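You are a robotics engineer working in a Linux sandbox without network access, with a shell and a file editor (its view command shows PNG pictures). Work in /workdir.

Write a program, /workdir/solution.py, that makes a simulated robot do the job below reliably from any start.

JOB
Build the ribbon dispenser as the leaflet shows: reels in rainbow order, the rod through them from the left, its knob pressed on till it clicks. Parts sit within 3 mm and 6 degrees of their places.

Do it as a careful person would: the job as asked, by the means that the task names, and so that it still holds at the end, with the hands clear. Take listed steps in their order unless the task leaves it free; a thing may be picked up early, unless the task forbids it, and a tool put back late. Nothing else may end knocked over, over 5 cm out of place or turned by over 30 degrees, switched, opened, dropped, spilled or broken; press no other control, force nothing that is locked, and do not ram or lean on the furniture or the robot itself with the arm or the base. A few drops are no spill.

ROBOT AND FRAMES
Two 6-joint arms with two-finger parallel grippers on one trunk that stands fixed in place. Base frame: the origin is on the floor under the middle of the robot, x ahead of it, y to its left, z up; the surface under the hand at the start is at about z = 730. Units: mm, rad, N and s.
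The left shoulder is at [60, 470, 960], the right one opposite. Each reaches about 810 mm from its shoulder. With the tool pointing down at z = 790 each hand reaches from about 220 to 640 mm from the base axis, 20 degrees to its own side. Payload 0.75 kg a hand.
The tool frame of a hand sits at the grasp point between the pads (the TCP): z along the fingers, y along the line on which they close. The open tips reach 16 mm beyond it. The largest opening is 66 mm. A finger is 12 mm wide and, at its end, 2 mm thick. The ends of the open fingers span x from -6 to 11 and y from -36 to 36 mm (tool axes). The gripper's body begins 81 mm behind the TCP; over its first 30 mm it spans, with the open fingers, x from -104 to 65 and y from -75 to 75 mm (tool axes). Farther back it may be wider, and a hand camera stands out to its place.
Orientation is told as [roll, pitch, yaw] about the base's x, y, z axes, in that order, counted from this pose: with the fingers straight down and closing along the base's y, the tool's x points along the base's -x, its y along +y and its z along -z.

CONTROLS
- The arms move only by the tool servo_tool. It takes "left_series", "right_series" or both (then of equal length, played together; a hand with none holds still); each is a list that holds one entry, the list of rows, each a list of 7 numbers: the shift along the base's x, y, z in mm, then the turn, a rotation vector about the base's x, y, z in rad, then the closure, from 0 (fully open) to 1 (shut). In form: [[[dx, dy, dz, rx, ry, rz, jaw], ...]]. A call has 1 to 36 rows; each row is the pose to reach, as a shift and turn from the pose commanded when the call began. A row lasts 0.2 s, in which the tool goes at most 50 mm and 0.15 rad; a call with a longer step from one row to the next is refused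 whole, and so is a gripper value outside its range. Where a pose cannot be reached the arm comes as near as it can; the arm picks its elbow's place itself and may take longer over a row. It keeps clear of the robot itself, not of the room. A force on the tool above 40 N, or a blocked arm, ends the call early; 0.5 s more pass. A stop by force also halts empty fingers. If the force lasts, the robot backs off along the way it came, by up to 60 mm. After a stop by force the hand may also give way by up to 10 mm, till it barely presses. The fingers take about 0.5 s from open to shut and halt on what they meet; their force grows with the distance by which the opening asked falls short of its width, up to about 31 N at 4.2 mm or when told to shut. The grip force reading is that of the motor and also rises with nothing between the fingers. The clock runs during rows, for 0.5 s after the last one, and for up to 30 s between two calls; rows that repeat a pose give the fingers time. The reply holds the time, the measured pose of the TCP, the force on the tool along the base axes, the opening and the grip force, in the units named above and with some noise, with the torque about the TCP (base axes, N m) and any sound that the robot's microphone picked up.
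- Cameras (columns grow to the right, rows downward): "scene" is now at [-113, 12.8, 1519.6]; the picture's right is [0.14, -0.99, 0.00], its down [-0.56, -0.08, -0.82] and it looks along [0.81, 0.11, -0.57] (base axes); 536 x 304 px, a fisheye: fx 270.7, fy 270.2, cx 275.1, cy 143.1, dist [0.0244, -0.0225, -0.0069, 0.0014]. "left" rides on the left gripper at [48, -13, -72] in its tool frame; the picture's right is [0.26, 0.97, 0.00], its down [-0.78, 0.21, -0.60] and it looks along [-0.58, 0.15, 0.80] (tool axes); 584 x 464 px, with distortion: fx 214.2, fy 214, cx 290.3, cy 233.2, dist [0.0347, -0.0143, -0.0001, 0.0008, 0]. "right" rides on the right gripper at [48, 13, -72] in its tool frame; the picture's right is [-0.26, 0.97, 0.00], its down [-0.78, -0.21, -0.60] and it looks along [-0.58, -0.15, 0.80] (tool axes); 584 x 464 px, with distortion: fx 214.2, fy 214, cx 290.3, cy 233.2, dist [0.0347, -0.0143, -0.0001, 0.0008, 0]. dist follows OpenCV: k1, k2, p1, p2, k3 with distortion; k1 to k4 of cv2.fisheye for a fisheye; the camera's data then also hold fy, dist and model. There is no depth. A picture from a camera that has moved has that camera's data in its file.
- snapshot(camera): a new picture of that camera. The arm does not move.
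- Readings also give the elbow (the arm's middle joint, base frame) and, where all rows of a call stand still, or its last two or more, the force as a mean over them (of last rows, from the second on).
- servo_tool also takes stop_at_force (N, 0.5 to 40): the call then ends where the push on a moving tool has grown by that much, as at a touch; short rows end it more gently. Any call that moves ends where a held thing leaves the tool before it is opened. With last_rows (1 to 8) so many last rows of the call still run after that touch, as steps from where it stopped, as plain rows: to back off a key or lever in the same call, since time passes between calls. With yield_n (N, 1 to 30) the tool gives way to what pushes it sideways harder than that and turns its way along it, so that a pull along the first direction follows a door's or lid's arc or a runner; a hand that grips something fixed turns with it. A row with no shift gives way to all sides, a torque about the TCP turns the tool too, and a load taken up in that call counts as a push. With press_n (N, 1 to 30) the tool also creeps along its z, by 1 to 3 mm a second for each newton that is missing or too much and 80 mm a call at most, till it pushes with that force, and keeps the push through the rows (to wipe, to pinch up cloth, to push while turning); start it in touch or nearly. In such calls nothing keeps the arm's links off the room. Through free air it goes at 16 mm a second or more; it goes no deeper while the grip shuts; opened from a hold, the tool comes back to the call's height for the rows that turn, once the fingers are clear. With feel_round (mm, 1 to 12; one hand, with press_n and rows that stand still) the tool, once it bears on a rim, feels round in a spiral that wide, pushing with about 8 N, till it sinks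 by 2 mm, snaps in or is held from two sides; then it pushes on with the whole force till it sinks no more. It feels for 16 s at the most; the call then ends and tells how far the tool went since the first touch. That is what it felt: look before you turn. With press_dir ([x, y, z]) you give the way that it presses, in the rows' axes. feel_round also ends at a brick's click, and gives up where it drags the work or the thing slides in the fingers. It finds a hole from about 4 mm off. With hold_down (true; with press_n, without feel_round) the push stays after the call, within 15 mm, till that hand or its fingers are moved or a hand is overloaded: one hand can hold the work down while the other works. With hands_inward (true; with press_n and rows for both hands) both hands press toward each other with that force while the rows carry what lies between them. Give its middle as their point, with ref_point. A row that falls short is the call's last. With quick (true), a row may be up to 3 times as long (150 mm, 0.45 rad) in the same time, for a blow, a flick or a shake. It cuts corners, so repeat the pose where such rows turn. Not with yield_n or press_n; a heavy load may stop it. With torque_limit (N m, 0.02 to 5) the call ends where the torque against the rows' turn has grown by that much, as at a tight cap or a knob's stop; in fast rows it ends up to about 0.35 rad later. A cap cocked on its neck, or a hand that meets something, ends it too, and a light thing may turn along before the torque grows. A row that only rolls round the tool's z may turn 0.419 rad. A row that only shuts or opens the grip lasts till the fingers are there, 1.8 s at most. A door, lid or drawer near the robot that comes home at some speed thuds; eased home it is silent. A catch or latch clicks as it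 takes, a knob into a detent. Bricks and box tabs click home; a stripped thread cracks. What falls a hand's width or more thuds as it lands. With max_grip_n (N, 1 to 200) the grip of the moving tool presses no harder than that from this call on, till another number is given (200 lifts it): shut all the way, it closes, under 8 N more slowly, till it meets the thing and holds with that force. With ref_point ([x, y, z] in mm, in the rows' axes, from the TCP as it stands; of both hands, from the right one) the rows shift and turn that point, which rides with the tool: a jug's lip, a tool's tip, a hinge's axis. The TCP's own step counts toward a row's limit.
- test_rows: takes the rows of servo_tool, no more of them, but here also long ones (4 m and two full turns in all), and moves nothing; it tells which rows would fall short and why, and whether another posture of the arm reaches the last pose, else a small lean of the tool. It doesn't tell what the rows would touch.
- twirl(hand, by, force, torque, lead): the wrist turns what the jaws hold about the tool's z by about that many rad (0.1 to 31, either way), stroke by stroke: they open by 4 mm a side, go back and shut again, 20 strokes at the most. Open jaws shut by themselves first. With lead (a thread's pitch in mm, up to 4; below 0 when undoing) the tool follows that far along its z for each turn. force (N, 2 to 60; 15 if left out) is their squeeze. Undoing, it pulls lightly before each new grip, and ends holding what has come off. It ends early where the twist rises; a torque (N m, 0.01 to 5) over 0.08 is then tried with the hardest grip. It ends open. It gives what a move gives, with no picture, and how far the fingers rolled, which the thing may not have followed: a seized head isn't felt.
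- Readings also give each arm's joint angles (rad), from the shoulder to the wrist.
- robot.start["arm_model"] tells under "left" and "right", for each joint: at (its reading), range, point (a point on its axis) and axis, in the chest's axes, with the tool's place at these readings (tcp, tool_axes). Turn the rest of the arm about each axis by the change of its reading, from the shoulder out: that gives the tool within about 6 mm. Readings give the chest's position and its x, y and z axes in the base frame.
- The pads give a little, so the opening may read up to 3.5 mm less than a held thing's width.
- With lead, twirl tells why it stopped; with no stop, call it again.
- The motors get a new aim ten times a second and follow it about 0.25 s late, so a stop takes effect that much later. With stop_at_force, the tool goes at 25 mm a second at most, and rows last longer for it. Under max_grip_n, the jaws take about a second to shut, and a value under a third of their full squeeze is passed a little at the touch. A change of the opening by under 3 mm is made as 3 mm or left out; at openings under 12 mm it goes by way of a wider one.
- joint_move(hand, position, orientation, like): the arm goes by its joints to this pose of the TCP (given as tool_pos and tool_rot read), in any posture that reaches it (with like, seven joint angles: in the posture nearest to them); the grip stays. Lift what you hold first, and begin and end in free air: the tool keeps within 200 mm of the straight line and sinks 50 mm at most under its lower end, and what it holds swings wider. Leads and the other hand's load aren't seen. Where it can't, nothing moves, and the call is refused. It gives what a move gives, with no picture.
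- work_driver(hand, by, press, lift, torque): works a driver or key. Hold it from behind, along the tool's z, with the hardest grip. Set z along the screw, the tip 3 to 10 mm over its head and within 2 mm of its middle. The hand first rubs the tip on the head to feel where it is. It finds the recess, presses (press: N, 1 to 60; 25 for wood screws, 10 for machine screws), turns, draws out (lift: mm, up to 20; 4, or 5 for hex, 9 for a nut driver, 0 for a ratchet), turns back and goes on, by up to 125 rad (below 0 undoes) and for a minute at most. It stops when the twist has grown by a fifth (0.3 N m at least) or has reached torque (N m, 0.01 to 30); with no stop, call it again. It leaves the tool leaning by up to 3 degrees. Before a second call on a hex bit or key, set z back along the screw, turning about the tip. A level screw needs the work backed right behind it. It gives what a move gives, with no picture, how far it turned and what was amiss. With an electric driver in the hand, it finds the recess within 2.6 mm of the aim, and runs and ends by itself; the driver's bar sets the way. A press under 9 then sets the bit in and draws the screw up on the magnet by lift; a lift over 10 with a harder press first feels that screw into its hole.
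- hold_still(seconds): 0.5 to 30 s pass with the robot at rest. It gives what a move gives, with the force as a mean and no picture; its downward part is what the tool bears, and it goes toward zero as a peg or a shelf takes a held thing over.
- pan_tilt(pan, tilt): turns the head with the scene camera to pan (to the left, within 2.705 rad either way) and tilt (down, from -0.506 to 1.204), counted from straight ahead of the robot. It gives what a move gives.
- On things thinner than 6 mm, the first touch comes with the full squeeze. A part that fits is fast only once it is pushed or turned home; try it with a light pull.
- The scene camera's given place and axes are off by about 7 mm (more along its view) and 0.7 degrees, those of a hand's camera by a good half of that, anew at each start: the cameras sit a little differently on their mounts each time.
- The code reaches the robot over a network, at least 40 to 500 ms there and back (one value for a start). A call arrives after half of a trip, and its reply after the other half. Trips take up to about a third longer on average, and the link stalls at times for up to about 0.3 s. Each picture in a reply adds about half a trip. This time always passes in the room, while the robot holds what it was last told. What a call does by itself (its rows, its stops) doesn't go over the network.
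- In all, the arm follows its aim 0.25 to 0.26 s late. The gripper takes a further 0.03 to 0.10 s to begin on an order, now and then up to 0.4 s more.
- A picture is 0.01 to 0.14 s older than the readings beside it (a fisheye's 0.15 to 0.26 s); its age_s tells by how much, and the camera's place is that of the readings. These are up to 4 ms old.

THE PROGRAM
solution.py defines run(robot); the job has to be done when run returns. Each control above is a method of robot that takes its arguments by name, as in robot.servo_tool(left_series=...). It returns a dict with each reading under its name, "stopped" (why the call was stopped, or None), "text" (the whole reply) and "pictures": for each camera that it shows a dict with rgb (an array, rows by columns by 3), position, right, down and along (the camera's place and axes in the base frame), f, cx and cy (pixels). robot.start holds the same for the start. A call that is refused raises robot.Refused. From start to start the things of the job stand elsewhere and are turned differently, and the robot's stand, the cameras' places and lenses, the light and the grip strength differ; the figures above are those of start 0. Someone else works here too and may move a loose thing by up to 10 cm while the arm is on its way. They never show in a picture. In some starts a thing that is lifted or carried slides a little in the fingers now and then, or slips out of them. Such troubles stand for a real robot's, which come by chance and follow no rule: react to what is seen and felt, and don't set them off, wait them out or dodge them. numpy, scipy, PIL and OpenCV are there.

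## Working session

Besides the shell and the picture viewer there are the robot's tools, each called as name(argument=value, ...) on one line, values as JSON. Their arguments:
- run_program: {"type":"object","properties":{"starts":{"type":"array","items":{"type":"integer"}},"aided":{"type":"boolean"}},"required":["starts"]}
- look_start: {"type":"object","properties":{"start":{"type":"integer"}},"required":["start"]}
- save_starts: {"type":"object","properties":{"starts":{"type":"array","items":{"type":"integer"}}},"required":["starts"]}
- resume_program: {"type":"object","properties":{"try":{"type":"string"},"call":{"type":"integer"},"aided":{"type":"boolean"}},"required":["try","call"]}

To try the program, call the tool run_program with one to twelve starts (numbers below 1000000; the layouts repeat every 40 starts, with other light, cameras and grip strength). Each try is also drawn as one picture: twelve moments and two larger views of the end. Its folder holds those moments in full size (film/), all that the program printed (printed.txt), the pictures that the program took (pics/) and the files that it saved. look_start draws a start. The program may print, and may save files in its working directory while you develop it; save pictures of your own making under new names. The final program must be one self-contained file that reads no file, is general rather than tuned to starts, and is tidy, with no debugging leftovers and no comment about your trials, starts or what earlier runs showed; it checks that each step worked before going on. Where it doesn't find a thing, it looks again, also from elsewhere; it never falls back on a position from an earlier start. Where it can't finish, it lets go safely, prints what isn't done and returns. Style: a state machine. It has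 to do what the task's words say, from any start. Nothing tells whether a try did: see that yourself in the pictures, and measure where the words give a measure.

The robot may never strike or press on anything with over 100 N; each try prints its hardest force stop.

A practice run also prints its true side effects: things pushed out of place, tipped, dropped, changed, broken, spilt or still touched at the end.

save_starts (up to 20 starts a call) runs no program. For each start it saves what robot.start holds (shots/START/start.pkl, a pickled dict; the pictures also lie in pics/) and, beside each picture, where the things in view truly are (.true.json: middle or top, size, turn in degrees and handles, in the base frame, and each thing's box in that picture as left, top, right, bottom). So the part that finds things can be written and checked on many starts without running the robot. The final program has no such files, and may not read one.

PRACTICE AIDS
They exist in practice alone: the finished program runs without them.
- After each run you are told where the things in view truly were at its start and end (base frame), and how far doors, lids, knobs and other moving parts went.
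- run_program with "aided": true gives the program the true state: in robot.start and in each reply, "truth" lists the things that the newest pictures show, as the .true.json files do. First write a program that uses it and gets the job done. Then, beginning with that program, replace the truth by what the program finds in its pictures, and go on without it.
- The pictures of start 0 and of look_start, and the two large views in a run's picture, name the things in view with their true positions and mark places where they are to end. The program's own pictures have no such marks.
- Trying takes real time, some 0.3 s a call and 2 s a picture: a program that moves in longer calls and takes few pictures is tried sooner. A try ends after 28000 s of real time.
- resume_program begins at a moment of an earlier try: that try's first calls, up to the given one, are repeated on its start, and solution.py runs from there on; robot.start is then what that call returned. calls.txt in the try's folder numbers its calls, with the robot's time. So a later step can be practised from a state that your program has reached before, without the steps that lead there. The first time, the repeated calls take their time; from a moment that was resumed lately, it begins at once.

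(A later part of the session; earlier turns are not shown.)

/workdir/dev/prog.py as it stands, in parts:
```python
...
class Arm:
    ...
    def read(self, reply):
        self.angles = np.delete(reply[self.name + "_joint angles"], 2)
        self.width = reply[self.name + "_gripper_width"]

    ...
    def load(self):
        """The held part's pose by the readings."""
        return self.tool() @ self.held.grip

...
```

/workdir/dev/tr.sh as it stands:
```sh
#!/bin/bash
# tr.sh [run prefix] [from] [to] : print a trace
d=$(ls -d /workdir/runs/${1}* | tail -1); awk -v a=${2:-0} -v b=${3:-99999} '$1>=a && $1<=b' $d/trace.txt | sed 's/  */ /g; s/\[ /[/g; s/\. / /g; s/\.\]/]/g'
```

View /workdir/runs/028_start2/film.png

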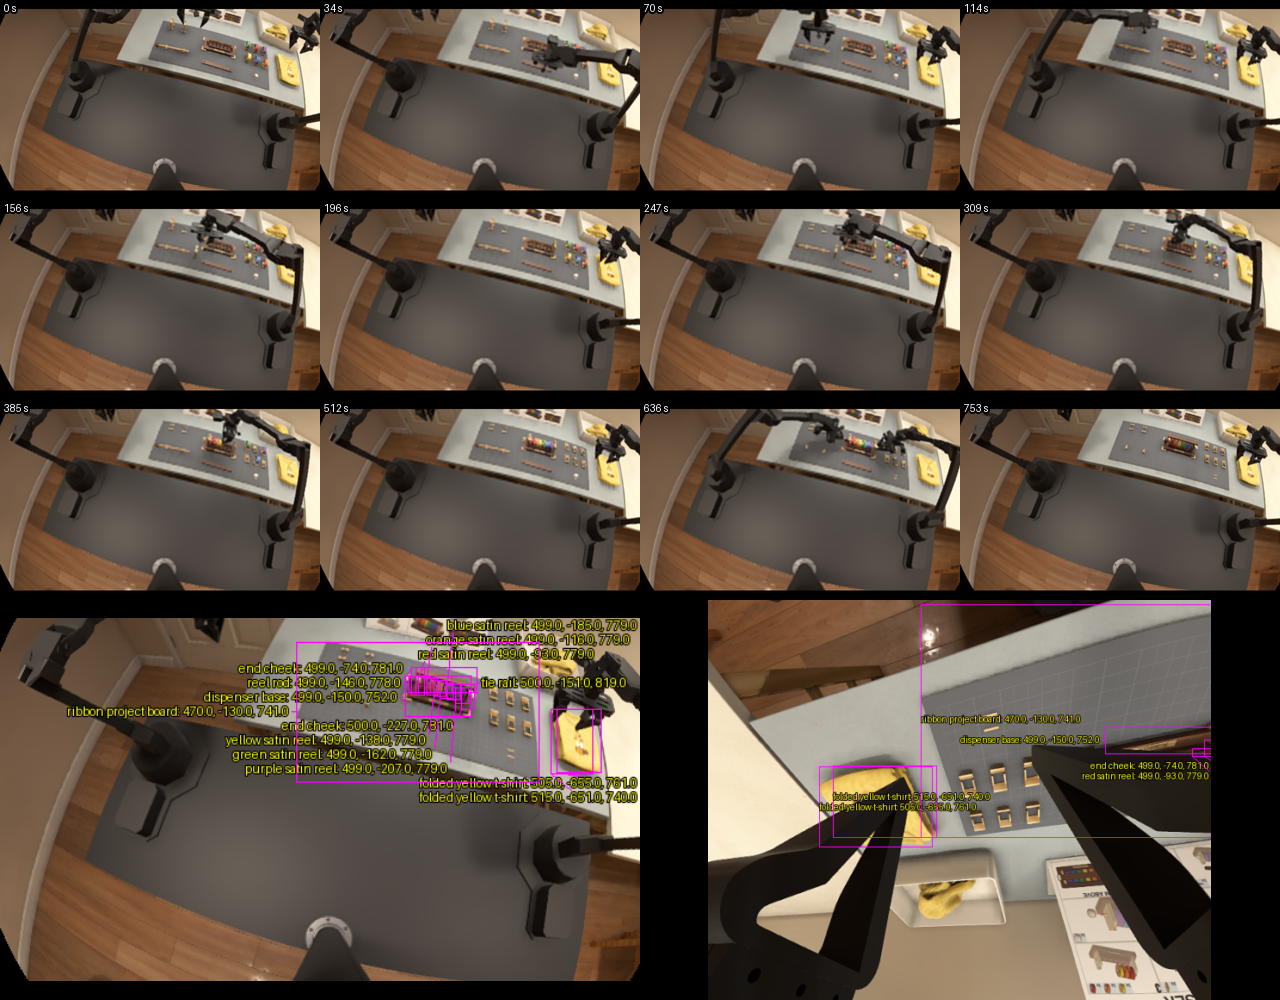

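```bash
cd /workdir/dev; cat > sm.py <<'E'
# sm.py runprefix : short summary of each try
import sys,glob,re
for d in sorted(glob.glob('/workdir/runs/'+sys.argv[1]+'*')):
    T=open(d+'/trace.txt').read().split('\n'); out=[]; st=None; n=0; aims=0; force=None
    for l in T:
        w=l.split()
        if len(w)<3: continue
        if w[2]=='STATE':
            if st in('push_rod','set_knob','fit_rail'): out.append(f'{st}:{aims}')
            if st=='press_knob': out.append(f'F{force}')
            st=w[3]; aims=0
            if st in('set_down','recover','find','withdraw','turn_head'): out.append(f'[{w[0]} {st} {" ".join(w[4:])}]')
        elif w[2]=='aim': aims+=1
        elif w[2]=='force': force=w[3]
        elif w[2] in('PRINT','STOPPED'): out.append(f'<{w[0]} '+' '.join(w[3:])[:70]+'>')
        elif w[2]=='SOUND': out.append(f'({w[0]} '+' '.join(w[3:])[:40]+')')
        elif w[2]=='CAM' and 'FAILED' in l and 'locate' in l: out.append(f'!{w[0]}')
        elif w[2]=='END': out.append(f'real {w[4]}')
    print(d.split('/')[-1],*out)
E
python3 sm.py 028
```

```text
028_start2 [41 set_down cheek] [83 set_down cheek] push_rod:17 set_knob:5 <313 stopped in row 5 (right hand): the arm was blocked; the commanded pose> (313 ['heard: snap']) <313 stopped in row 5 (right hand): the arm was blocked; the commanded pose> F23 [313 recover knob] [315 withdraw knob] fit_rail:4 <364 the dispenser is built> real 772
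028_start3 [40 set_down cheek] push_rod:16 set_knob:2 (281 ['heard: snap']) F15 <319 the rail has not gone onto both pegs> fit_rail:6 [319 recover tie rail] [320 withdraw tie rail] fit_rail:2 <338 the knob is not seen where it was left> <340 the dispenser is built> real 702
028_start9 !6 [38 set_down cheek] push_rod:19 set_knob:8 (280 ['heard: snap']) F11 <301 the rod is not seen where it was left> fit_rail:5 <341 the dispenser is built> real 860
```

run_program(starts=[1,4,5,6,10,11,13,15,18,23,27,39])

```text
start 1: the program ran to its end; ended at 735 s after 328 calls; force stops 0; side effects: none; picture: runs/029_start1/film.png
truly, at the start (base frame, mm): end cheek middle [575.0, 260.0, 777.0], turned -90.0 degrees; end cheek middle [575.0, 180.0, 777.0], turned -90.0 degrees; red satin reel middle [575.0, -290.0, 763.0], turned 10.0 degrees; orange satin reel middle [475.0, -350.0, 763.0], turned 11.0 degrees; yellow satin reel middle [475.0, -230.0, 763.0], turned 17.0 degrees; green satin reel middle [575.0, -230.0, 763.0], turned 12.0 degrees; blue satin reel middle [475.0, -290.0, 763.0], turned 13.0 degrees; purple satin reel middle [575.0, -350.0, 763.0], turned 8.0 degrees; reel rod middle [404.0, 217.0, 753.0], turned 0.0 degrees; tie rail middle [377.0, -147.0, 741.0], turned -90.0 degrees; rod knob middle [371.0, -290.0, 747.0], turned 180.0 degrees; ribbon project board middle [470.0, -30.0, 741.0], turned -90.0 degrees; dispenser base middle [500.0, -50.0, 752.0], turned -90.0 degrees
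truly, at the end (base frame, mm): end cheek middle [500.0, 26.0, 781.0], turned -90.0 degrees; end cheek middle [501.0, -126.0, 781.0], turned -90.0 degrees; red satin reel middle [500.0, 6.0, 779.0], turned 0.0 degrees; orange satin reel middle [500.0, -17.0, 779.0], turned 0.0 degrees; yellow satin reel middle [501.0, -40.0, 779.0], turned 0.0 degrees; green satin reel middle [501.0, -62.0, 779.0], turned 0.0 degrees; blue satin reel middle [501.0, -84.0, 779.0], turned 0.0 degrees; purple satin reel middle [501.0, -107.0, 779.0], turned 0.0 degrees; reel rod middle [500.0, -46.0, 778.0], turned 0.0 degrees; tie rail middle [501.0, -50.0, 819.0], turned 90.0 degrees; rod knob middle [501.0, -143.0, 778.0], turned -180.0 degrees; folded yellow t-shirt middle [505.0, -555.0, 761.0], turned -89.0 degrees; folded yellow t-shirt middle [515.0, -551.0, 740.0], turned -91.0 degrees
the knob is not seen where it was left
the knob is not seen where it was left
the dispenser is built

start 4: the program ran to its end; ended at 956 s after 389 calls; force stops 0; side effects: none; picture: runs/029_start4/film.png
truly, at the start (base frame, mm): end cheek middle [475.0, 210.0, 777.0], turned -90.0 degrees; end cheek middle [475.0, 130.0, 777.0], turned -90.0 degrees; red satin reel middle [475.0, -340.0, 763.0], turned 10.0 degrees; orange satin reel middle [375.0, -400.0, 763.0], turned 11.0 degrees; yellow satin reel middle [375.0, -280.0, 763.0], turned 17.0 degrees; green satin reel middle [475.0, -280.0, 763.0], turned 13.0 degrees; blue satin reel middle [375.0, -340.0, 763.0], turned 13.0 degrees; purple satin reel middle [475.0, -400.0, 763.0], turned 8.0 degrees; reel rod middle [304.0, 167.0, 753.0], turned 0.0 degrees; tie rail middle [271.0, -202.0, 741.0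], turned 117.0 degrees; rod knob middle [271.0, -340.0, 747.0], turned 180.0 degrees; dispenser base middle [400.0, -100.0, 752.0], turned -90.0 degrees; ribbon project board middle [370.0, -80.0, 741.0], turned -90.0 degrees; folded yellow t-shirt middle [405.0, -605.0, 761.0], turned -89.0 degrees; folded yellow t-shirt middle [415.0, -601.0, 740.0], turned -91.0 degrees; dispenser leaflet middle [688.0, -60.0, 863.0], turned -90.0 degrees
truly, at the end (base frame, mm): end cheek middle [401.0, -24.0, 781.0], turned -89.0 degrees; end cheek middle [401.0, -177.0, 781.0], turned -90.0 degrees; red satin reel middle [401.0, -45.0, 779.0], turned 0.0 degrees; orange satin reel middle [401.0, -67.0, 779.0], turned 0.0 degrees; yellow satin reel middle [401.0, -90.0, 779.0], turned 0.0 degrees; green satin reel middle [401.0, -112.0, 779.0], turned -1.0 degrees; blue satin reel middle [401.0, -134.0, 779.0], turned 0.0 degrees; purple satin reel middle [401.0, -157.0, 779.0], turned -180.0 degrees; reel rod middle [401.0, -96.0, 778.0], turned 0.0 degrees; tie rail middle [401.0, -101.0, 819.0], turned -90.0 degrees; rod knob middle [400.0, -193.0, 778.0], turned 179.0 degrees; folded yellow t-shirt middle [405.0, -605.0, 761.0], turned -89.0 degrees; folded yellow t-shirt middle [415.0, -601.0, 740.0], turned -91.0 degrees; dispenser base middle [401.0, -100.0, 752.0], turned -90.0 degrees; ribbon project board middle [370.0, -80.0, 741.0], turned -90.0 degrees
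the orange reel has slid in the fingers
the rod has met a reel
the knob is not seen where it was left
the dispenser is built

start 5: the program ran to its end; ended at 757 s after 321 calls; force stops 0; side effects: none; picture: runs/029_start5/film.png
truly, at the start (base frame, mm): end cheek middle [575.0, 360.0, 777.0], turned -90.0 degrees; end cheek middle [575.0, 280.0, 777.0], turned -90.0 degrees; red satin reel middle [575.0, -190.0, 763.0], turned 10.0 degrees; orange satin reel middle [475.0, -250.0, 763.0], turned 11.0 degrees; yellow satin reel middle [475.0, -130.0, 763.0], turned 17.0 degrees; green satin reel middle [575.0, -130.0, 763.0], turned 13.0 degrees; blue satin reel middle [475.0, -190.0, 763.0], turned 13.0 degrees; purple satin reel middle [575.0, -250.0, 763.0], turned 8.0 degrees; reel rod middle [404.0, 317.0, 753.0], turned 0.0 degrees; tie rail middle [368.0, -28.0, 741.0], turned -56.0 degrees; rod knob middle [371.0, -190.0, 747.0], turned 180.0 degrees; ribbon project board middle [470.0, 70.0, 741.0], turned -90.0 degrees; dispenser base middle [500.0, 50.0, 752.0], turned -90.0 degrees; folded yellow t-shirt middle [505.0, -455.0, 761.0], turned -89.0 degrees
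truly, at the end (base frame, mm): end cheek middle [500.0, 126.0, 781.0], turned -90.0 degrees; end cheek middle [500.0, -26.0, 781.0], turned -90.0 degrees; red satin reel middle [500.0, 107.0, 779.0], turned 0.0 degrees; orange satin reel middle [500.0, 84.0, 779.0], turned 0.0 degrees; yellow satin reel middle [500.0, 61.0, 779.0], turned 0.0 degrees; green satin reel middle [500.0, 38.0, 779.0], turned 0.0 degrees; blue satin reel middle [500.0, 17.0, 779.0], turned 0.0 degrees; purple satin reel middle [500.0, -7.0, 779.0], turned 0.0 degrees; reel rod middle [500.0, 54.0, 778.0], turned 0.0 degrees; tie rail middle [500.0, 50.0, 819.0], turned -89.0 degrees; rod knob middle [500.0, -43.0, 778.0], turned 0.0 degrees; folded yellow t-shirt middle [505.0, -455.0, 761.0], turned -89.0 degrees; folded yellow t-shirt middle [515.0, -451.0, 740.0], turned -91.0 degrees
the dispenser is built

start 6: the program ran to its end; ended at 940 s after 488 calls; force stops 0; side effects: none; picture: runs/029_start6/film.png
truly, at the start (base frame, mm): end cheek middle [625.0, 210.0, 777.0], turned -90.0 degrees; end cheek middle [625.0, 130.0, 777.0], turned -90.0 degrees; red satin reel middle [625.0, -340.0, 763.0], turned 10.0 degrees; orange satin reel middle [525.0, -400.0, 763.0], turned 11.0 degrees; yellow satin reel middle [525.0, -280.0, 763.0], turned 17.0 degrees; green satin reel middle [625.0, -280.0, 763.0], turned 12.0 degrees; blue satin reel middle [525.0, -340.0, 763.0], turned 13.0 degrees; purple satin reel middle [625.0, -400.0, 763.0], turned 8.0 degrees; reel rod middle [454.0, 167.0, 753.0], turned 0.0 degrees; tie rail middle [413.0, -120.0, 741.0], turned 29.0 degrees; rod knob middle [421.0, -340.0, 747.0], turned 180.0 degrees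; dispenser base middle [550.0, -100.0, 752.0], turned -90.0 degrees; ribbon project board middle [520.0, -80.0, 741.0], turned -90.0 degrees; folded yellow t-shirt middle [555.0, -605.0, 761.0], turned -89.0 degrees; folded yellow t-shirt middle [565.0, -601.0, 740.0], turned -91.0 degrees
truly, at the end (base frame, mm): end cheek middle [550.0, -24.0, 781.0], turned -90.0 degrees; end cheek middle [551.0, -177.0, 781.0], turned -90.0 degrees; red satin reel middle [550.0, -44.0, 779.0], turned 0.0 degrees; orange satin reel middle [550.0, -66.0, 779.0], turned 0.0 degrees; yellow satin reel middle [550.0, -89.0, 779.0], turned 0.0 degrees; green satin reel middle [550.0, -112.0, 779.0], turned -180.0 degrees; blue satin reel middle [550.0, -135.0, 779.0], turned 0.0 degrees; purple satin reel middle [550.0, -156.0, 779.0], turned 0.0 degrees; reel rod middle [551.0, -96.0, 778.0], turned 0.0 degrees; tie rail middle [551.0, -100.0, 819.0], turned 90.0 degrees; folded yellow t-shirt middle [555.0, -605.0, 761.0], turned -89.0 degrees; folded yellow t-shirt middle [565.0, -601.0, 740.0], turned -91.0 degrees
the rail has not gone onto both pegs
the rail has not gone onto both pegs
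the tie rail has slid in the fingers
the rail has not gone onto both pegs
the rail has not gone onto both pegs
the rail has not gone onto both pegs
the rail has not gone onto both pegs
the rail has not gone onto both pegs
the rail has not gone onto both pegs
the tie rail is 2.5 mm and 0.8 degrees off its place
the dispenser is built

start 10: the program ran to its end; ended at 893 s after 363 calls; force stops 0; side effects: none; picture: runs/029_start10/film.png
truly, at the start (base frame, mm): end cheek middle [625.0, 260.0, 777.0], turned -90.0 degrees; end cheek middle [625.0, 180.0, 777.0], turned -90.0 degrees; red satin reel middle [625.0, -290.0, 763.0], turned 9.0 degrees; orange satin reel middle [525.0, -350.0, 763.0], turned 10.0 degrees; yellow satin reel middle [525.0, -230.0, 763.0], turned 15.0 degrees; green satin reel middle [625.0, -230.0, 763.0], turned 11.0 degrees; blue satin reel middle [525.0, -290.0, 763.0], turned 12.0 degrees; purple satin reel middle [625.0, -350.0, 763.0], turned 7.0 degrees; reel rod middle [454.0, 217.0, 753.0], turned 0.0 degrees; tie rail middle [462.0, -43.0, 741.0], turned -104.0 degrees; rod knob middle [421.0, -290.0, 747.0], turned 180.0 degrees; folded yellow t-shirt middle [555.0, -555.0, 761.0], turned -89.0 degrees; folded yellow t-shirt middle [565.0, -551.0, 740.0], turned -91.0 degrees; ribbon project board middle [520.0, -30.0, 741.0], turned -90.0 degrees; dispenser base middle [550.0, -50.0, 752.0], turned -90.0 degrees
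truly, at the end (base frame, mm): end cheek middle [549.0, 27.0, 781.0], turned -90.0 degrees; end cheek middle [550.0, -126.0, 781.0], turned -90.0 degrees; red satin reel middle [549.0, 7.0, 779.0], turned 0.0 degrees; orange satin reel middle [549.0, -16.0, 779.0], turned 0.0 degrees; yellow satin reel middle [549.0, -38.0, 779.0], turned 0.0 degrees; green satin reel middle [549.0, -61.0, 779.0], turned 0.0 degrees; blue satin reel middle [549.0, -84.0, 779.0], turned 0.0 degrees; purple satin reel middle [549.0, -105.0, 779.0], turned 0.0 degrees; reel rod middle [549.0, -46.0, 778.0], turned 1.0 degrees; tie rail middle [550.0, -49.0, 819.0], turned -90.0 degrees; folded yellow t-shirt middle [555.0, -555.0, 761.0], turned -89.0 degrees; folded yellow t-shirt middle [565.0, -551.0, 740.0], turned -91.0 degrees
stopped in row 5 (right hand): the arm was blocked; the commanded pose is now the measured one
no grasp is found for the tie rail
the rail has not gone onto both pegs
the dispenser is built

start 11: the program ran to its end; ended at 758 s after 352 calls; force stops 0; side effects: none; picture: runs/029_start11/film.png
truly, at the start (base frame, mm): end cheek middle [525.0, 310.0, 777.0], turned -90.0 degrees; end cheek middle [525.0, 230.0, 777.0], turned -90.0 degrees; red satin reel middle [525.0, -240.0, 763.0], turned 10.0 degrees; orange satin reel middle [425.0, -300.0, 763.0], turned 11.0 degrees; yellow satin reel middle [425.0, -180.0, 763.0], turned 17.0 degrees; green satin reel middle [525.0, -180.0, 763.0], turned 13.0 degrees; blue satin reel middle [425.0, -240.0, 763.0], turned 14.0 degrees; purple satin reel middle [525.0, -300.0, 763.0], turned 8.0 degrees; reel rod middle [354.0, 267.0, 753.0], turned 0.0 degrees; tie rail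 middle [315.0, -128.0, 741.0], turned -48.0 degrees; rod knob middle [321.0, -240.0, 747.0], turned 180.0 degrees; ribbon project board middle [420.0, 20.0, 741.0], turned -90.0 degrees; dispenser base middle [450.0, 0.0, 752.0], turned -90.0 degrees; folded yellow t-shirt middle [455.0, -505.0, 761.0], turned -89.0 degrees; folded yellow t-shirt middle [465.0, -500.0, 740.0], turned -91.0 degrees
truly, at the end (base frame, mm): end cheek middle [450.0, 76.0, 781.0], turned -90.0 degrees; end cheek middle [450.0, -77.0, 781.0], turned -90.0 degrees; red satin reel middle [450.0, 57.0, 779.0], turned 0.0 degrees; orange satin reel middle [450.0, 34.0, 779.0], turned 0.0 degrees; yellow satin reel middle [450.0, 11.0, 779.0], turned -180.0 degrees; green satin reel middle [450.0, -12.0, 779.0], turned -180.0 degrees; blue satin reel middle [450.0, -34.0, 779.0], turned -180.0 degrees; purple satin reel middle [450.0, -58.0, 779.0], turned 0.0 degrees; reel rod middle [451.0, 3.0, 778.0], turned 0.0 degrees; tie rail middle [450.0, -1.0, 819.0], turned -90.0 degrees; rod knob middle [451.0, -93.0, 778.0], turned 180.0 degrees; folded yellow t-shirt middle [455.0, -505.0, 761.0], turned -89.0 degrees; folded yellow t-shirt middle [465.0, -500.0, 740.0], turned -91.0 degrees
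the cheek has not gone into its slot
the rod is not seen where it was left
the dispenser is built

start 13: the program ran to its end; ended at 891 s after 357 calls; force stops 0; side effects: none; picture: runs/029_start13/film.png
truly, at the start (base frame, mm): end cheek middle [475.0, 160.0, 777.0], turned -90.0 degrees; end cheek middle [475.0, 80.0, 777.0], turned -90.0 degrees; red satin reel middle [475.0, -390.0, 763.0], turned 10.0 degrees; orange satin reel middle [375.0, -450.0, 763.0], turned 11.0 degrees; yellow satin reel middle [375.0, -330.0, 763.0], turned 17.0 degrees; green satin reel middle [475.0, -330.0, 763.0], turned 12.0 degrees; blue satin reel middle [375.0, -390.0, 763.0], turned 13.0 degrees; purple satin reel middle [475.0, -450.0, 763.0], turned 8.0 degrees; reel rod middle [304.0, 117.0, 753.0], turned 0.0 degrees; tie rail middle [268.0, -204.0, 741.0], turned -141.0 degrees; rod knob middle [271.0, -390.0, 747.0], turned 180.0 degrees; ribbon project board middle [370.0, -130.0, 741.0], turned -90.0 degrees; dispenser base middle [400.0, -150.0, 752.0], turned -90.0 degrees; folded yellow t-shirt middle [405.0, -655.0, 761.0], turned -89.0 degrees; folded yellow t-shirt middle [415.0, -651.0, 740.0], turned -91.0 degrees; dispenser leaflet middle [715.0, -55.0, 863.0], turned -86.0 degrees
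truly, at the end (base frame, mm): end cheek middle [534.0, -46.0, 781.0], turned -94.0 degrees; end cheek middle [522.0, -199.0, 781.0], turned -94.0 degrees; red satin reel middle [532.0, -65.0, 779.0], turned -4.0 degrees; orange satin reel middle [530.0, -88.0, 779.0], turned -4.0 degrees; yellow satin reel middle [528.0, -112.0, 779.0], turned -3.0 degrees; green satin reel middle [527.0, -134.0, 779.0], turned -4.0 degrees; blue satin reel middle [525.0, -156.0, 779.0], turned -5.0 degrees; purple satin reel middle [524.0, -178.0, 779.0], turned 178.0 degrees; reel rod middle [531.0, -97.0, 777.0], turned -3.0 degrees; tie rail middle [425.0, -126.0, 750.0], turned -146.0 degrees; rod knob middle [381.0, -351.0, 747.0], turned 176.0 degrees; folded yellow t-shirt middle [405.0, -655.0, 761.0], turned -89.0 degrees; folded yellow t-shirt middle [415.0, -651.0, 740.0], turned -91.0 degrees; dispenser base middle [528.0, -122.0, 752.0], turned -94.0 degrees; ribbon project board middle [499.0, -99.0, 741.0], turned -94.0 degrees
the rod is not seen where it was left
the rod has to be done again
the rod is not where it was
the rod is not seen as it was held
the rod is not seen as it was held
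the rod is not seen as it was held
the rod is not seen as it was held
the rod is not seen as it was held
the rod is not seen as it was held
the rod is not seen as it was held
the rod is not seen as it was held
the rod is not seen as it was held
the rod is not seen as it was held
the rod is not seen as it was held
the rod is not seen as it was held
the rod is not seen as it was held
the rod is not seen as it was held
the rod is not seen as it was held
the rod is not seen as it was held
the rod is not seen as it was held
the rod is not seen as it was held
the rod is not seen as it was held
not done: rod, knob, tie rail

start 15: the program ran to its end; ended at 724 s after 316 calls; force stops 0; side effects: none; picture: runs/029_start15/film.png
truly, at the start (base frame, mm): end cheek middle [475.0, 360.0, 777.0], turned -90.0 degrees; end cheek middle [475.0, 280.0, 777.0], turned -90.0 degrees; red satin reel middle [475.0, -190.0, 763.0], turned 10.0 degrees; orange satin reel middle [375.0, -250.0, 763.0], turned 11.0 degrees; yellow satin reel middle [375.0, -130.0, 763.0], turned 17.0 degrees; green satin reel middle [475.0, -130.0, 763.0], turned 12.0 degrees; blue satin reel middle [375.0, -190.0, 763.0], turned 13.0 degrees; purple satin reel middle [475.0, -250.0, 763.0], turned 8.0 degrees; reel rod middle [304.0, 317.0, 753.0], turned 0.0 degrees; tie rail middle [275.0, -53.0, 741.0], turned -77.0 degrees; rod knob middle [271.0, -190.0, 747.0], turned 180.0 degrees; dispenser base middle [400.0, 50.0, 752.0], turned -90.0 degrees; ribbon project board middle [370.0, 70.0, 741.0], turned -90.0 degrees; folded yellow t-shirt middle [405.0, -455.0, 761.0], turned -89.0 degrees; folded yellow t-shirt middle [415.0, -450.0, 740.0], turned -91.0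 degrees; dispenser leaflet middle [732.0, 165.0, 863.0], turned -85.0 degrees
truly, at the end (base frame, mm): end cheek middle [400.0, 126.0, 781.0], turned -90.0 degrees; end cheek middle [400.0, -27.0, 781.0], turned -90.0 degrees; red satin reel middle [399.0, 105.0, 779.0], turned 0.0 degrees; orange satin reel middle [399.0, 83.0, 779.0], turned 0.0 degrees; yellow satin reel middle [399.0, 61.0, 779.0], turned 0.0 degrees; green satin reel middle [399.0, 39.0, 779.0], turned 180.0 degrees; blue satin reel middle [399.0, 16.0, 779.0], turned 180.0 degrees; purple satin reel middle [399.0, -7.0, 779.0], turned 0.0 degrees; reel rod middle [400.0, 53.0, 778.0], turned 0.0 degrees; tie rail middle [399.0, 50.0, 819.0], turned -90.0 degrees; folded yellow t-shirt middle [405.0, -455.0, 761.0], turned -89.0 degrees; folded yellow t-shirt middle [415.0, -450.0, 740.0], turned -91.0 degrees; ribbon project board middle [370.0, 70.0, 741.0], turned -90.0 degrees; dispenser base middle [399.0, 50.0, 752.0], turned -90.0 degrees; yellow t-shirt middle [717.0, -409.0, 766.0], its own corners (two of the hem, then the upper outer ends) [[796.0, -404.0, 735.0], [724.0, -413.0, 735.0], [668.0, -311.0, 735.0], [772.0, -486.0, 735.0]], the middle of its top edge [633.0, -386.0, 739.0], 20% lying open
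the yellow reel is not seen where it was left
the dispenser is built

start 18: the program ran to its end; ended at 1047 s after 436 calls; force stops 0; side effects: none; picture: runs/029_start18/film.png
truly, at the start (base frame, mm): end cheek middle [575.0, 310.0, 777.0], turned -90.0 degrees; end cheek middle [575.0, 230.0, 777.0], turned -90.0 degrees; red satin reel middle [575.0, -240.0, 763.0], turned 9.0 degrees; orange satin reel middle [475.0, -300.0, 763.0], turned 11.0 degrees; yellow satin reel middle [475.0, -180.0, 763.0], turned 16.0 degrees; green satin reel middle [575.0, -180.0, 763.0], turned 12.0 degrees; blue satin reel middle [475.0, -240.0, 763.0], turned 13.0 degrees; purple satin reel middle [575.0, -300.0, 763.0], turned 8.0 degrees; reel rod middle [404.0, 267.0, 753.0], turned 0.0 degrees; tie rail middle [390.0, -85.0, 741.0], turned 100.0 degrees; rod knob middle [371.0, -240.0, 747.0], turned 180.0 degrees; ribbon project board middle [470.0, 20.0, 741.0], turned -90.0 degrees; dispenser base middle [500.0, 0.0, 752.0], turned -90.0 degrees; folded yellow t-shirt middle [505.0, -504.0, 761.0], turned -89.0 degrees; folded yellow t-shirt middle [515.0, -500.0, 740.0], turned -91.0 degrees
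truly, at the end (base frame, mm): end cheek middle [501.0, 78.0, 781.0], turned -90.0 degrees; end cheek middle [501.0, -75.0, 781.0], turned -90.0 degrees; red satin reel middle [501.0, 58.0, 779.0], turned 0.0 degrees; orange satin reel middle [501.0, 35.0, 779.0], turned 0.0 degrees; yellow satin reel middle [501.0, 12.0, 779.0], turned 0.0 degrees; green satin reel middle [501.0, -11.0, 779.0], turned -180.0 degrees; blue satin reel middle [501.0, -33.0, 779.0], turned 0.0 degrees; purple satin reel middle [501.0, -56.0, 779.0], turned 0.0 degrees; reel rod middle [501.0, 8.0, 778.0], turned 0.0 degrees; tie rail middle [390.0, -84.0, 741.0], turned 100.0 degrees; folded yellow t-shirt middle [505.0, -504.0, 761.0], turned -89.0 degrees; folded yellow t-shirt middle [515.0, -500.0, 740.0], turned -91.0 degrees
the cheek is not where it was
the cheek has not gone into its slot
the cheek has not gone into its slot
the cheek has not gone into its slot
the cheek has not gone into its slot
the rod's end is not seen well
the rod's head is not where it was
the rod's end is not seen well
the rod's head is not where it was
the rod's end is not seen well
the rod's head is not where it was
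the rod's end is not seen well
the rod's head is not where it was
the rod's end is not seen well
the rod's head is not where it was
the rod's end is not seen well
the rod's head is not where it was
the rod's end is not seen well
the rod's head is not where it was
the rod's end is not seen well
the rod's head is not where it was
the rod's end is not seen well
the rod's head is not where it was
the rod's end is not seen well
the rod's head is not where it was
the rod's end is not seen well
the rod's head is not where it was
the knob is not where it was set down
not done: knob, tie rail

start 23: the program ran to its end; ended at 1239 s after 510 calls; force stops 0; side effects: none; picture: runs/029_start23/film.png
truly, at the start (base frame, mm): end cheek middle [475.0, 310.0, 777.0], turned -90.0 degrees; end cheek middle [475.0, 230.0, 777.0], turned -90.0 degrees; red satin reel middle [475.0, -240.0, 763.0], turned 8.0 degrees; orange satin reel middle [375.0, -300.0, 763.0], turned 10.0 degrees; yellow satin reel middle [375.0, -180.0, 763.0], turned 14.0 degrees; green satin reel middle [475.0, -180.0, 763.0], turned 10.0 degrees; blue satin reel middle [375.0, -240.0, 763.0], turned 12.0 degrees; purple satin reel middle [475.0, -300.0, 763.0], turned 7.0 degrees; reel rod middle [304.0, 267.0, 753.0], turned 0.0 degrees; tie rail middle [318.0, 8.0, 741.0], turned -96.0 degrees; rod knob middle [271.0, -240.0, 747.0], turned 180.0 degrees; dispenser base middle [400.0, 0.0, 752.0], turned -90.0 degrees; ribbon project board middle [370.0, 20.0, 741.0], turned -90.0 degrees; folded yellow t-shirt middle [405.0, -505.0, 761.0], turned -89.0 degrees; folded yellow t-shirt middle [415.0, -501.0, 740.0], turned -91.0 degrees; dispenser leaflet middle [717.0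, 53.0, 863.0], turned -91.0 degrees
truly, at the end (base frame, mm): end cheek middle [399.0, 77.0, 781.0], turned -90.0 degrees; end cheek middle [398.0, -76.0, 781.0], turned -90.0 degrees; red satin reel middle [399.0, 57.0, 779.0], turned 0.0 degrees; orange satin reel middle [399.0, 34.0, 779.0], turned 0.0 degrees; yellow satin reel middle [399.0, 13.0, 779.0], turned 0.0 degrees; green satin reel middle [399.0, -10.0, 779.0], turned 180.0 degrees; blue satin reel middle [399.0, -33.0, 779.0], turned 0.0 degrees; purple satin reel middle [399.0, -56.0, 779.0], turned 180.0 degrees; reel rod middle [303.0, 267.0, 753.0], turned 0.0 degrees; tie rail middle [317.0, 8.0, 741.0], turned -96.0 degrees; rod knob middle [269.0, -240.0, 747.0], turned 180.0 degrees; folded yellow t-shirt middle [405.0, -505.0, 761.0], turned -89.0 degrees; folded yellow t-shirt middle [415.0, -501.0, 740.0], turned -91.0 degrees
the blue reel is not seen where it was left
the blue reel is not seen where it was left
the blue reel is not seen where it was left
the blue reel is not seen where it was left
the blue reel is not seen where it was left
the blue reel is not seen where it was left
the blue reel is not seen where it was left
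the blue reel is not seen where it was left
the blue reel is not seen where it was left
the blue reel is not seen where it was left
the blue reel is not seen where it was left
not done: blue reel, rod, knob, tie rail

start 27: the program ran to its end; ended at 922 s after 410 calls; force stops 0; side effects: none; picture: runs/029_start27/film.png
truly, at the start (base frame, mm): end cheek middle [525.0, 160.0, 777.0], turned -90.0 degrees; end cheek middle [525.0, 80.0, 777.0], turned -90.0 degrees; red satin reel middle [525.0, -390.0, 763.0], turned 9.0 degrees; orange satin reel middle [425.0, -450.0, 763.0], turned 11.0 degrees; yellow satin reel middle [425.0, -330.0, 763.0], turned 16.0 degrees; green satin reel middle [525.0, -330.0, 763.0], turned 12.0 degrees; blue satin reel middle [425.0, -390.0, 763.0], turned 13.0 degrees; purple satin reel middle [525.0, -450.0, 763.0], turned 8.0 degrees; reel rod middle [354.0, 117.0, 753.0], turned 0.0 degrees; tie rail middle [342.0, -263.0, 741.0], turned 68.0 degrees; rod knob middle [321.0, -390.0, 747.0], turned 180.0 degrees; ribbon project board middle [420.0, -130.0, 741.0], turned -90.0 degrees; dispenser base middle [450.0, -150.0, 752.0], turned -90.0 degrees
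truly, at the end (base frame, mm): end cheek middle [449.0, -74.0, 781.0], turned -90.0 degrees; end cheek middle [450.0, -227.0, 781.0], turned -90.0 degrees; red satin reel middle [450.0, -95.0, 779.0], turned -180.0 degrees; orange satin reel middle [450.0, -117.0, 779.0], turned -180.0 degrees; yellow satin reel middle [450.0, -140.0, 779.0], turned 0.0 degrees; green satin reel middle [450.0, -162.0, 779.0], turned -180.0 degrees; blue satin reel middle [450.0, -184.0, 779.0], turned -180.0 degrees; purple satin reel middle [450.0, -208.0, 779.0], turned -180.0 degrees; reel rod middle [450.0, -145.0, 778.0], turned 1.0 degrees; tie rail middle [450.0, -151.0, 819.0], turned 91.0 degrees; rod knob middle [452.0, -245.0, 778.0], turned -179.0 degrees; folded yellow t-shirt middle [455.0, -655.0, 761.0], turned -89.0 degrees; folded yellow t-shirt middle [465.0, -651.0, 740.0], turned -91.0 degrees; dispenser base middle [450.0, -151.0, 752.0], turned -90.0 degrees; ribbon project board middle [420.0, -130.0, 741.0], turned -90.0 degrees
the rod has met a reel
the rod is 2.6 mm and 0.8 degrees off its place
the rod is 2.6 mm and 1.1 degrees off its place
the dispenser is built

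start 39: the program ran to its end; ended at 748 s after 351 calls; force stops 0; side effects: none; picture: runs/029_start39/film.png
truly, at the start (base frame, mm): end cheek middle [625.0, 160.0, 777.0], turned -90.0 degrees; end cheek middle [625.0, 80.0, 777.0], turned -90.0 degrees; red satin reel middle [625.0, -390.0, 763.0], turned 9.0 degrees; orange satin reel middle [525.0, -450.0, 763.0], turned 10.0 degrees; yellow satin reel middle [525.0, -330.0, 763.0], turned 15.0 degrees; green satin reel middle [625.0, -330.0, 763.0], turned 11.0 degrees; blue satin reel middle [525.0, -390.0, 763.0], turned 12.0 degrees; purple satin reel middle [625.0, -450.0, 763.0], turned 7.0 degrees; reel rod middle [454.0, 117.0, 753.0], turned 0.0 degrees; tie rail middle [451.0, -188.0, 741.0], turned -74.0 degrees; rod knob middle [421.0, -390.0, 747.0], turned 180.0 degrees; folded yellow t-shirt middle [555.0, -655.0, 761.0], turned -89.0 degrees; folded yellow t-shirt middle [565.0, -651.0, 740.0], turned -91.0 degrees; dispenser base middle [550.0, -150.0, 752.0], turned -90.0 degrees; ribbon project board middle [520.0, -130.0, 741.0], turned -90.0 degrees
truly, at the end (base frame, mm): end cheek middle [550.0, -74.0, 781.0], turned -90.0 degrees; end cheek middle [551.0, -227.0, 781.0], turned -90.0 degrees; red satin reel middle [550.0, -94.0, 779.0], turned -180.0 degrees; orange satin reel middle [550.0, -117.0, 779.0], turned 0.0 degrees; yellow satin reel middle [551.0, -139.0, 779.0], turned -180.0 degrees; green satin reel middle [551.0, -162.0, 779.0], turned -180.0 degrees; blue satin reel middle [551.0, -184.0, 779.0], turned -180.0 degrees; purple satin reel middle [551.0, -208.0, 779.0], turned 0.0 degrees; reel rod middle [550.0, -146.0, 778.0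], turned 0.0 degrees; tie rail middle [550.0, -151.0, 819.0], turned 90.0 degrees; folded yellow t-shirt middle [555.0, -655.0, 761.0], turned -89.0 degrees; folded yellow t-shirt middle [565.0, -651.0, 740.0], turned -91.0 degrees; dispenser base middle [551.0, -150.0, 752.0], turned -90.0 degrees; ribbon project board middle [521.0, -130.0, 741.0], turned -90.0 degrees
the knob is not seen where it was left
the knob is not seen where it was left
the dispenser is built
```

```bash
cd /workdir/dev; python3 sm.py 029
```

```text
029_start1 [39 set_down cheek] push_rod:17 set_knob:2 (285 ['heard: snap']) F23 <301 the knob is not seen where it was left> fit_rail:2 <326 the knob is not seen where it was left> <328 the dispenser is built> real 845
029_start10 [38 set_down cheek] push_rod:16 set_knob:5 <282 stopped in row 5 (right hand): the arm was blocked; the commanded pose> <282 stopped in row 5 (right hand): the arm was blocked; the commanded pose> F19 [282 recover knob] [284 withdraw knob] <306 no grasp is found for the tie rail> [306 recover tie rail] [307 find tie rail] <335 the rail has not gone onto both pegs> fit_rail:6 [335 recover tie rail] [336 withdraw tie rail] fit_rail:6 <363 the dispenser is built> real 1026
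029_start11 [40 set_down cheek] <93 the cheek has not gone into its slot> [93 recover cheek] [94 withdraw cheek] push_rod:15 set_knob:3 (299 ['heard: snap']) F19 <319 the rod is not seen where it was left> fit_rail:4 <352 the dispenser is built> real 877
029_start13 !6 [40 set_down cheek] [81 set_down cheek] push_rod:22 <272 the rod is not seen where it was left> <272 the rod has to be done again> [272 recover rod] [273 find rod] <282 the rod is not where it was> [282 recover rod] [283 find rod] [297 set_down rod] !299 <299 the rod is not seen as it was held> [299 recover rod] [300 withdraw rod] !302 <302 the rod is not seen as it was held> [302 recover rod] [303 withdraw rod] !305 <305 the rod is not seen as it was held> [305 recover rod] [306 withdraw rod] !308 <308 the rod is not seen as it was held> [308 recover rod] [309 withdraw rod] !311 <311 the rod is not seen as it was held> [311 recover rod] [312 withdraw rod] !314 <314 the rod is not seen as it was held> [314 recover rod] [315 withdraw rod] !317 <317 the rod is not seen as it was held> [317 recover rod] [318 withdraw rod] !320 <320 the rod is not seen as it was held> [320 recover rod] [321 withdraw rod] !323 <323 the rod is not seen as it was held> [323 recover rod] [324 withdraw rod] !326 <326 the rod is not seen as it was held> [326 recover rod] [327 withdraw rod] !329 <329 the rod is not seen as it was held> [329 recover rod] [330 withdraw rod] !332 <332 the rod is not seen as it was held> [332 recover rod] [333 withdraw rod] !335 <335 the rod is not seen as it was held> [335 recover rod] [336 withdraw rod] !338 <338 the rod is not seen as it was held> [338 recover rod] [339 withdraw rod] !341 <341 the rod is not seen as it was held> [341 recover rod] [342 withdraw rod] !344 <344 the rod is not seen as it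 was held> [344 recover rod] [345 withdraw rod] !347 <347 the rod is not seen as it was held> [347 recover rod] [348 withdraw rod] !350 <350 the rod is not seen as it was held> [350 recover rod] [351 withdraw rod] !353 <353 the rod is not seen as it was held> <357 not done: rod, knob, tie rail> real 1409
029_start15 push_rod:17 set_knob:5 (265 ['heard: snap']) F8 fit_rail:6 <314 the yellow reel is not seen where it was left> <316 the dispenser is built> real 838
029_start18 <34 the cheek is not where it was> [34 recover cheek] [37 find cheek] [47 set_down cheek] <96 the cheek has not gone into its slot> [96 recover cheek] [97 withdraw cheek] <108 the cheek has not gone into its slot> [108 recover cheek] [109 withdraw cheek] <118 the cheek has not gone into its slot> [118 recover cheek] [119 withdraw cheek] <128 the cheek has not gone into its slot> [128 recover cheek] [129 withdraw cheek] push_rod:20 <315 the rod's end is not seen well> <318 the rod's head is not where it was> [318 recover knob] [319 withdraw knob] <325 the rod's end is not seen well> <328 the rod's head is not where it was> [328 recover knob] [329 withdraw knob] <335 the rod's end is not seen well> <338 the rod's head is not where it was> [338 recover knob] [339 withdraw knob] <345 the rod's end is not seen well> <348 the rod's head is not where it was> [348 recover knob] [349 withdraw knob] <355 the rod's end is not seen well> <358 the rod's head is not where it was> [358 recover knob] [359 withdraw knob] <365 the rod's end is not seen well> <368 the rod's head is not where it was> [368 recover knob] [369 withdraw knob] <375 the rod's end is not seen well> <378 the rod's head is not where it was> [378 recover knob] [379 withdraw knob] <385 the rod's end is not seen well> <388 the rod's head is not where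 it was> [388 recover knob] [389 withdraw knob] <395 the rod's end is not seen well> <398 the rod's head is not where it was> [398 recover knob] [399 withdraw knob] <405 the rod's end is not seen well> <408 the rod's head is not where it was> [408 recover knob] [409 withdraw knob] <415 the rod's end is not seen well> <418 the rod's head is not where it was> [418 recover knob] [419 withdraw knob] [421 set_down knob] <433 the knob is not where it was set down> [433 recover knob] <436 not done: knob, tie rail> real 1248
029_start23 [39 set_down cheek] <218 the blue reel is not seen where it was left> <247 the blue reel is not seen where it was left> <274 the blue reel is not seen where it was left> <303 the blue reel is not seen where it was left> <332 the blue reel is not seen where it was left> <363 the blue reel is not seen where it was left> <392 the blue reel is not seen where it was left> <422 the blue reel is not seen where it was left> <452 the blue reel is not seen where it was left> <480 the blue reel is not seen where it was left> <508 the blue reel is not seen where it was left> <510 not done: blue reel, rod, knob, tie rail> real 1154
029_start27 [40 set_down cheek] [84 set_down cheek] <273 the rod has met a reel> push_rod:31 [273 recover rod] [274 withdraw rod] [276 set_down rod] push_rod:25 set_knob:2 F25 <382 the rod is 2.6 mm and 0.8 degrees off its place> fit_rail:3 <408 the rod is 2.6 mm and 1.1 degrees off its place> <410 the dispenser is built> real 1037
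029_start39 [41 set_down cheek] [84 set_down cheek] push_rod:18 set_knob:3 (302 ['heard: snap']) F13 <319 the knob is not seen where it was left> fit_rail:6 <349 the knob is not seen where it was left> <351 the dispenser is built> real 871
029_start4 !21 [40 set_down cheek] <129 the orange reel has slid in the fingers> [129 recover orange reel] [130 withdraw orange reel] <249 the rod has met a reel> push_rod:16 [249 recover rod] [250 withdraw rod] [252 set_down rod] push_rod:18 set_knob:16 (345 ['heard: snap']) F11 fit_rail:2 <387 the knob is not seen where it was left> <389 the dispenser is built> real 1095
029_start5 push_rod:15 set_knob:4 (271 ['heard: snap']) F19 fit_rail:4 <321 the dispenser is built> real 928
029_start6 [40 set_down cheek] [83 set_down cheek] push_rod:15 set_knob:3 (300 ['heard: snap']) F17 <337 the rail has not gone onto both pegs> fit_rail:3 [337 recover tie rail] [338 withdraw tie rail] <348 the rail has not gone onto both pegs> fit_rail:2 [348 recover tie rail] [349 withdraw tie rail] <353 the tie rail has slid in the fingers> fit_rail:0 [353 recover tie rail] [354 withdraw tie rail] <366 the rail has not gone onto both pegs> fit_rail:2 [366 recover tie rail] [367 withdraw tie rail] <381 the rail has not gone onto both pegs> fit_rail:4 [381 recover tie rail] [382 withdraw tie rail] <395 the rail has not gone onto both pegs> fit_rail:3 [395 recover tie rail] [396 withdraw tie rail] <406 the rail has not gone onto both pegs> fit_rail:2 [406 recover tie rail] [407 withdraw tie rail] <420 the rail has not gone onto both pegs> fit_rail:5 [420 recover tie rail] [421 withdraw tie rail] <432 the rail has not gone onto both pegs> fit_rail:3 [432 recover tie rail] [433 withdraw tie rail] fit_rail:4 <454 the tie rail is 2.5 mm and 0.8 degrees off its place>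 fit_rail:5 <488 the dispenser is built> real 1092
```

```bash
cd /workdir/dev; f(){ ./tr.sh $1 $2 $3 | grep -v -e colour -e ' cam ' -e ' fit ' | sed 's/ sd \[.*//; s/array//g'; }; f 029_start10 268 297 | grep -v -e STATE -e ' aim'; echo; f 029_start27 355 378 | grep -v -e STATE -e ' aim'; cat > lg.py <<'E'
import sys,glob,pickle,numpy as np
L=pickle.load(open(glob.glob('/workdir/runs/'+sys.argv[1]+'/log.pkl')[0],'rb'))
for n,name,k,r in L:
    if int(sys.argv[2])<=n<=int(sys.argv[3]) and 'left_force' in r: print(n,name[:5],*[f"{h[0]} {r[h+'_tool_pos']} F{r[h+'_force']} w{r[h+'_gripper_width']}" for h in('left','right')],r['stopped'] or '')
E
python3 lg.py 029_start10 277 282; python3 lg.py 029_start27 361 368
```

```text
268 669 move r 7 at [-3.7 -126.5 51.3] err [-0.6 -0.2 -0.7 -0.1 0.2 -0.1] F [-3 -2 2]
270 672 move r 4 at [-2.5 -115.5 51.6] err [0.7 -0.7 -0.3 0.2 0 -0.1] F [-4 -2 2]
271 673 move r 4 at [-0.4 -108.1 51.6] err [3.2 -5.6 -0.5 0.1 -0.2 -0.5] F [-4 -4 1]
272 675 move r 6 at [-4.2 -115.2 51.6] err [-0.6 -0.5 -0.5 0.1 -0.1 0.3] F [-4 -1 2]
273 677 move r 4 at [-2.8 -114.8 52.4] err [0.1 -0.1 0 -0.2 -0.1 0.1] F [-5 -1 1]
274 679 move r 4 at [-2.2 -103.9 52.5] err [0.9 -0.8 0.4 -0.3 -0.2 0.1] F [-5 -3 1]
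275 680 force 4 [([-0.9, -0.9, -0.4]), ([-0 , 0.2, 0.1])]
276 682 force 8 [([-0.2, -0.7, 0.5]), ([0.1, 0.6, 0.1])]
277 684 force 11 [([0.2, -0.5, 0.4]), ([1.1, 1.4, 1.8])]
278 685 force 13 [([-0.1, 0.6, -0.3]), ([0.6, 1.3, 1.1])]
279 687 force 15 [([-0.1, 0.7, -0.4]), ([0.6, 1.4, 1.1])]
280 689 force 17 [([0.5, 0.3, 0.2]), ([0.6, 1.3, 1.1])]
281 690 force 19 [([-0.9, -0.1, -0.5]), ([1 , 1.3, 1.2])]
282 692 STOPPED stopped in row 5 (right hand): the arm was blocked; the commanded pose is now the measured one
282 692 PRINT stopped in row 5 (right hand): the arm was blocked; the commanded pose is now the measured one
284 696 move l 8 at [-10.2 143.4 76.7] err [-0.7 -0.8 -3.4 -0.1 0 0.3] F [4 -2 -3]
285 698 move l 5 at [-11.9 162.2 72.3] err [-1.7 -1.2 -4.4 -0.1 0.2 -0.2] F [5 -2 -3]
288 710 move l 47 at [-217.4 463 253.7] err [1.1 -0.3 0.3 0 -0.4 0.2] F [3 -2 1]
289 712 press r err [1.4 -4.4 -2.2 -0.3 0.1 -0.3] want [0 -3 0] F [-1 1 3]
289 712 tug [1.3 -4.3 -2.1]
291 715 move r 3 at [-1.6 -101.7 52.7] err [-1.1 -0.4 -1.3 -0.3 0.3 0 ] F [-3 -1 0]
293 718 move r 2 at [-2 -101.7 52.6] err [-1.5 -0.4 -1.4 -0.4 0.3 0.2] F [-3 -1 0]
296 723 jaw r 38 37.6
297 725 move r 9 at [-14.2 -126.1 91.1] err [-0.8 -0 -3.6 -0.4 -0 0.1] F [4 2 -3]

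355 803 move r 4 at [1 -103.4 51.7] err [0.9 0.3 0.3 0 0 -0.2] F [-4 -2 0]
356 805 force 4 [([0.7, 0.4, 0.3]), ([0., 0., 0])]
357 806 force 8 [([1.3, -0.8, 1.7]), ([0.2, -0.5, -0.1])]
358 808 force 11 [([1 , -0.5, 1.6]), ([-0.1, -0 , 0.2])]
359 810 force 13 [([0.7, 0.1, 1.1]), ([-0.1, -0 , 0.2])]
360 811 force 15 [([0.2, -0.3, 1.1]), ([-0.1, -0.1, -0.1])]
361 813 force 17 [([1 , -0.5, 1.3]), ([-0.5, -0.2, -0.2])]
362 815 force 19 [([0.9, -0.3, 0.6]), ([0.1, -0.3, 0.1])]
363 817 force 21 [([0.1, -0.3, 0.1]), ([0.2, -0.4, -0.3])]
364 818 force 23 [([-0.6, -1.2, 0.7]), ([-0.5, -0.2, -0.2])]
365 820 force 25 [([0.6, -1.2, 1.1]), ([0 , 1.2, 0 ])]
367 824 move l 5 at [0.3 136.4 53.7] err [0.3 0 1 0 0.1 0 ] F [5 -4 -3]
369 836 move l 56 at [-119.1 561.7 255.3] err [1.1 0.8 1.8 -0 -0.1 0.1] F [2 -1 0]
370 838 press r err [1.7 -3.8 0.1 0.1 -0 -0.2] want [0 -3 0] F [0 1 2]
370 838 tug [1.6 -3.8 0.1]
372 842 move r 3 at [2.2 -101.8 53.1] err [-0.4 0.1 0.4 0.2 0.2 -0.2] F [-1 0 -1]
376 848 jaw r 38 37.4
377 851 move r 9 at [2.5 -127.6 95.5] err [0.1 0.3 -0.3 0.4 -0.2 -0.1] F [4 1 -3]
277 servo l [553.2, 73.2, 789.9] F[5.8, 8.3, -3.3] w0.0 r [544.9, -149.7, 784.8] F[-3.3, -12.6, -1.1] w20.6 
278 servo l [552.3, 73.5, 789.9] F[1.8, 12.8, -1.5] w0.0 r [544.7, -149.6, 784.6] F[-0.3, -12.7, -0.2] w20.6 
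279 servo l [552.4, 73.7, 789.7] F[0.0, 13.4, -1.6] w0.0 r [544.5, -149.3, 784.6] F[0.8, -13.2, -2.5] w20.6 
280 servo l [553.0, 73.2, 790.3] F[4.1, 13.3, -2.2] w0.0 r [544.4, -149.6, 784.4] F[1.7, -13.9, -1.8] w20.6 
281 servo l [552.4, 73.5, 789.6] F[1.8, 15.4, -2.5] w0.0 r [544.6, -149.3, 784.5] F[2.3, -15.4, -1.5] w20.6 
282 servo l [553.5, 74.3, 789.6] F[-0.4, 1.3, 0.8] w0.0 r [545.7, -148.2, 785.4] F[2.0, 0.8, 0.0] w20.6 stopped in row 5 (right hand): the arm was blocked; the commanded pose is now the measured one
361 servo l [448.3, -34.3, 788.6] F[-0.7, 15.9, -2.1] w0.0 r [452.0, -253.0, 790.3] F[-1.8, -14.2, -1.3] w20.5 
362 servo l [448.5, -34.2, 788.5] F[0.8, 15.2, -1.0] w0.0 r [452.1, -252.9, 790.3] F[-1.2, -16.9, -0.8] w20.5 
363 servo l [448.1, -34.1, 788.1] F[3.3, 14.4, -2.2] w0.0 r [452.5, -252.7, 790.2] F[3.3, -16.7, -2.1] w20.5 
364 servo l [447.7, -35.1, 789.1] F[3.4, 16.8, -2.7] w0.0 r [452.0, -252.5, 790.3] F[0.2, -19.8, -3.6] w20.6 
365 servo l [448.3, -34.6, 788.6] F[1.8, 18.8, -3.2] w0.0 r [452.3, -251.8, 790.3] F[-0.7, -21.8, -0.3] w20.5 
366 servo l [449.8, -34.1, 789.7] F[2.0, -1.4, 0.1] w0.0 r [453.8, -251.8, 790.9] F[0.8, -0.4, 0.0] w20.5 
367 servo l [450.5, -14.0, 790.4] F[4.9, -4.0, -3.4] w0.0 r [453.8, -251.9, 790.9] F[1.0, 1.2, -0.6] w20.5 
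368 servo l [415.9, 275.0, 978.4] F[4.6, -1.9, 1.0] w0.0 r [453.8, -251.9, 790.9] F[1.9, -0.3, -0.6] w20.5 
```

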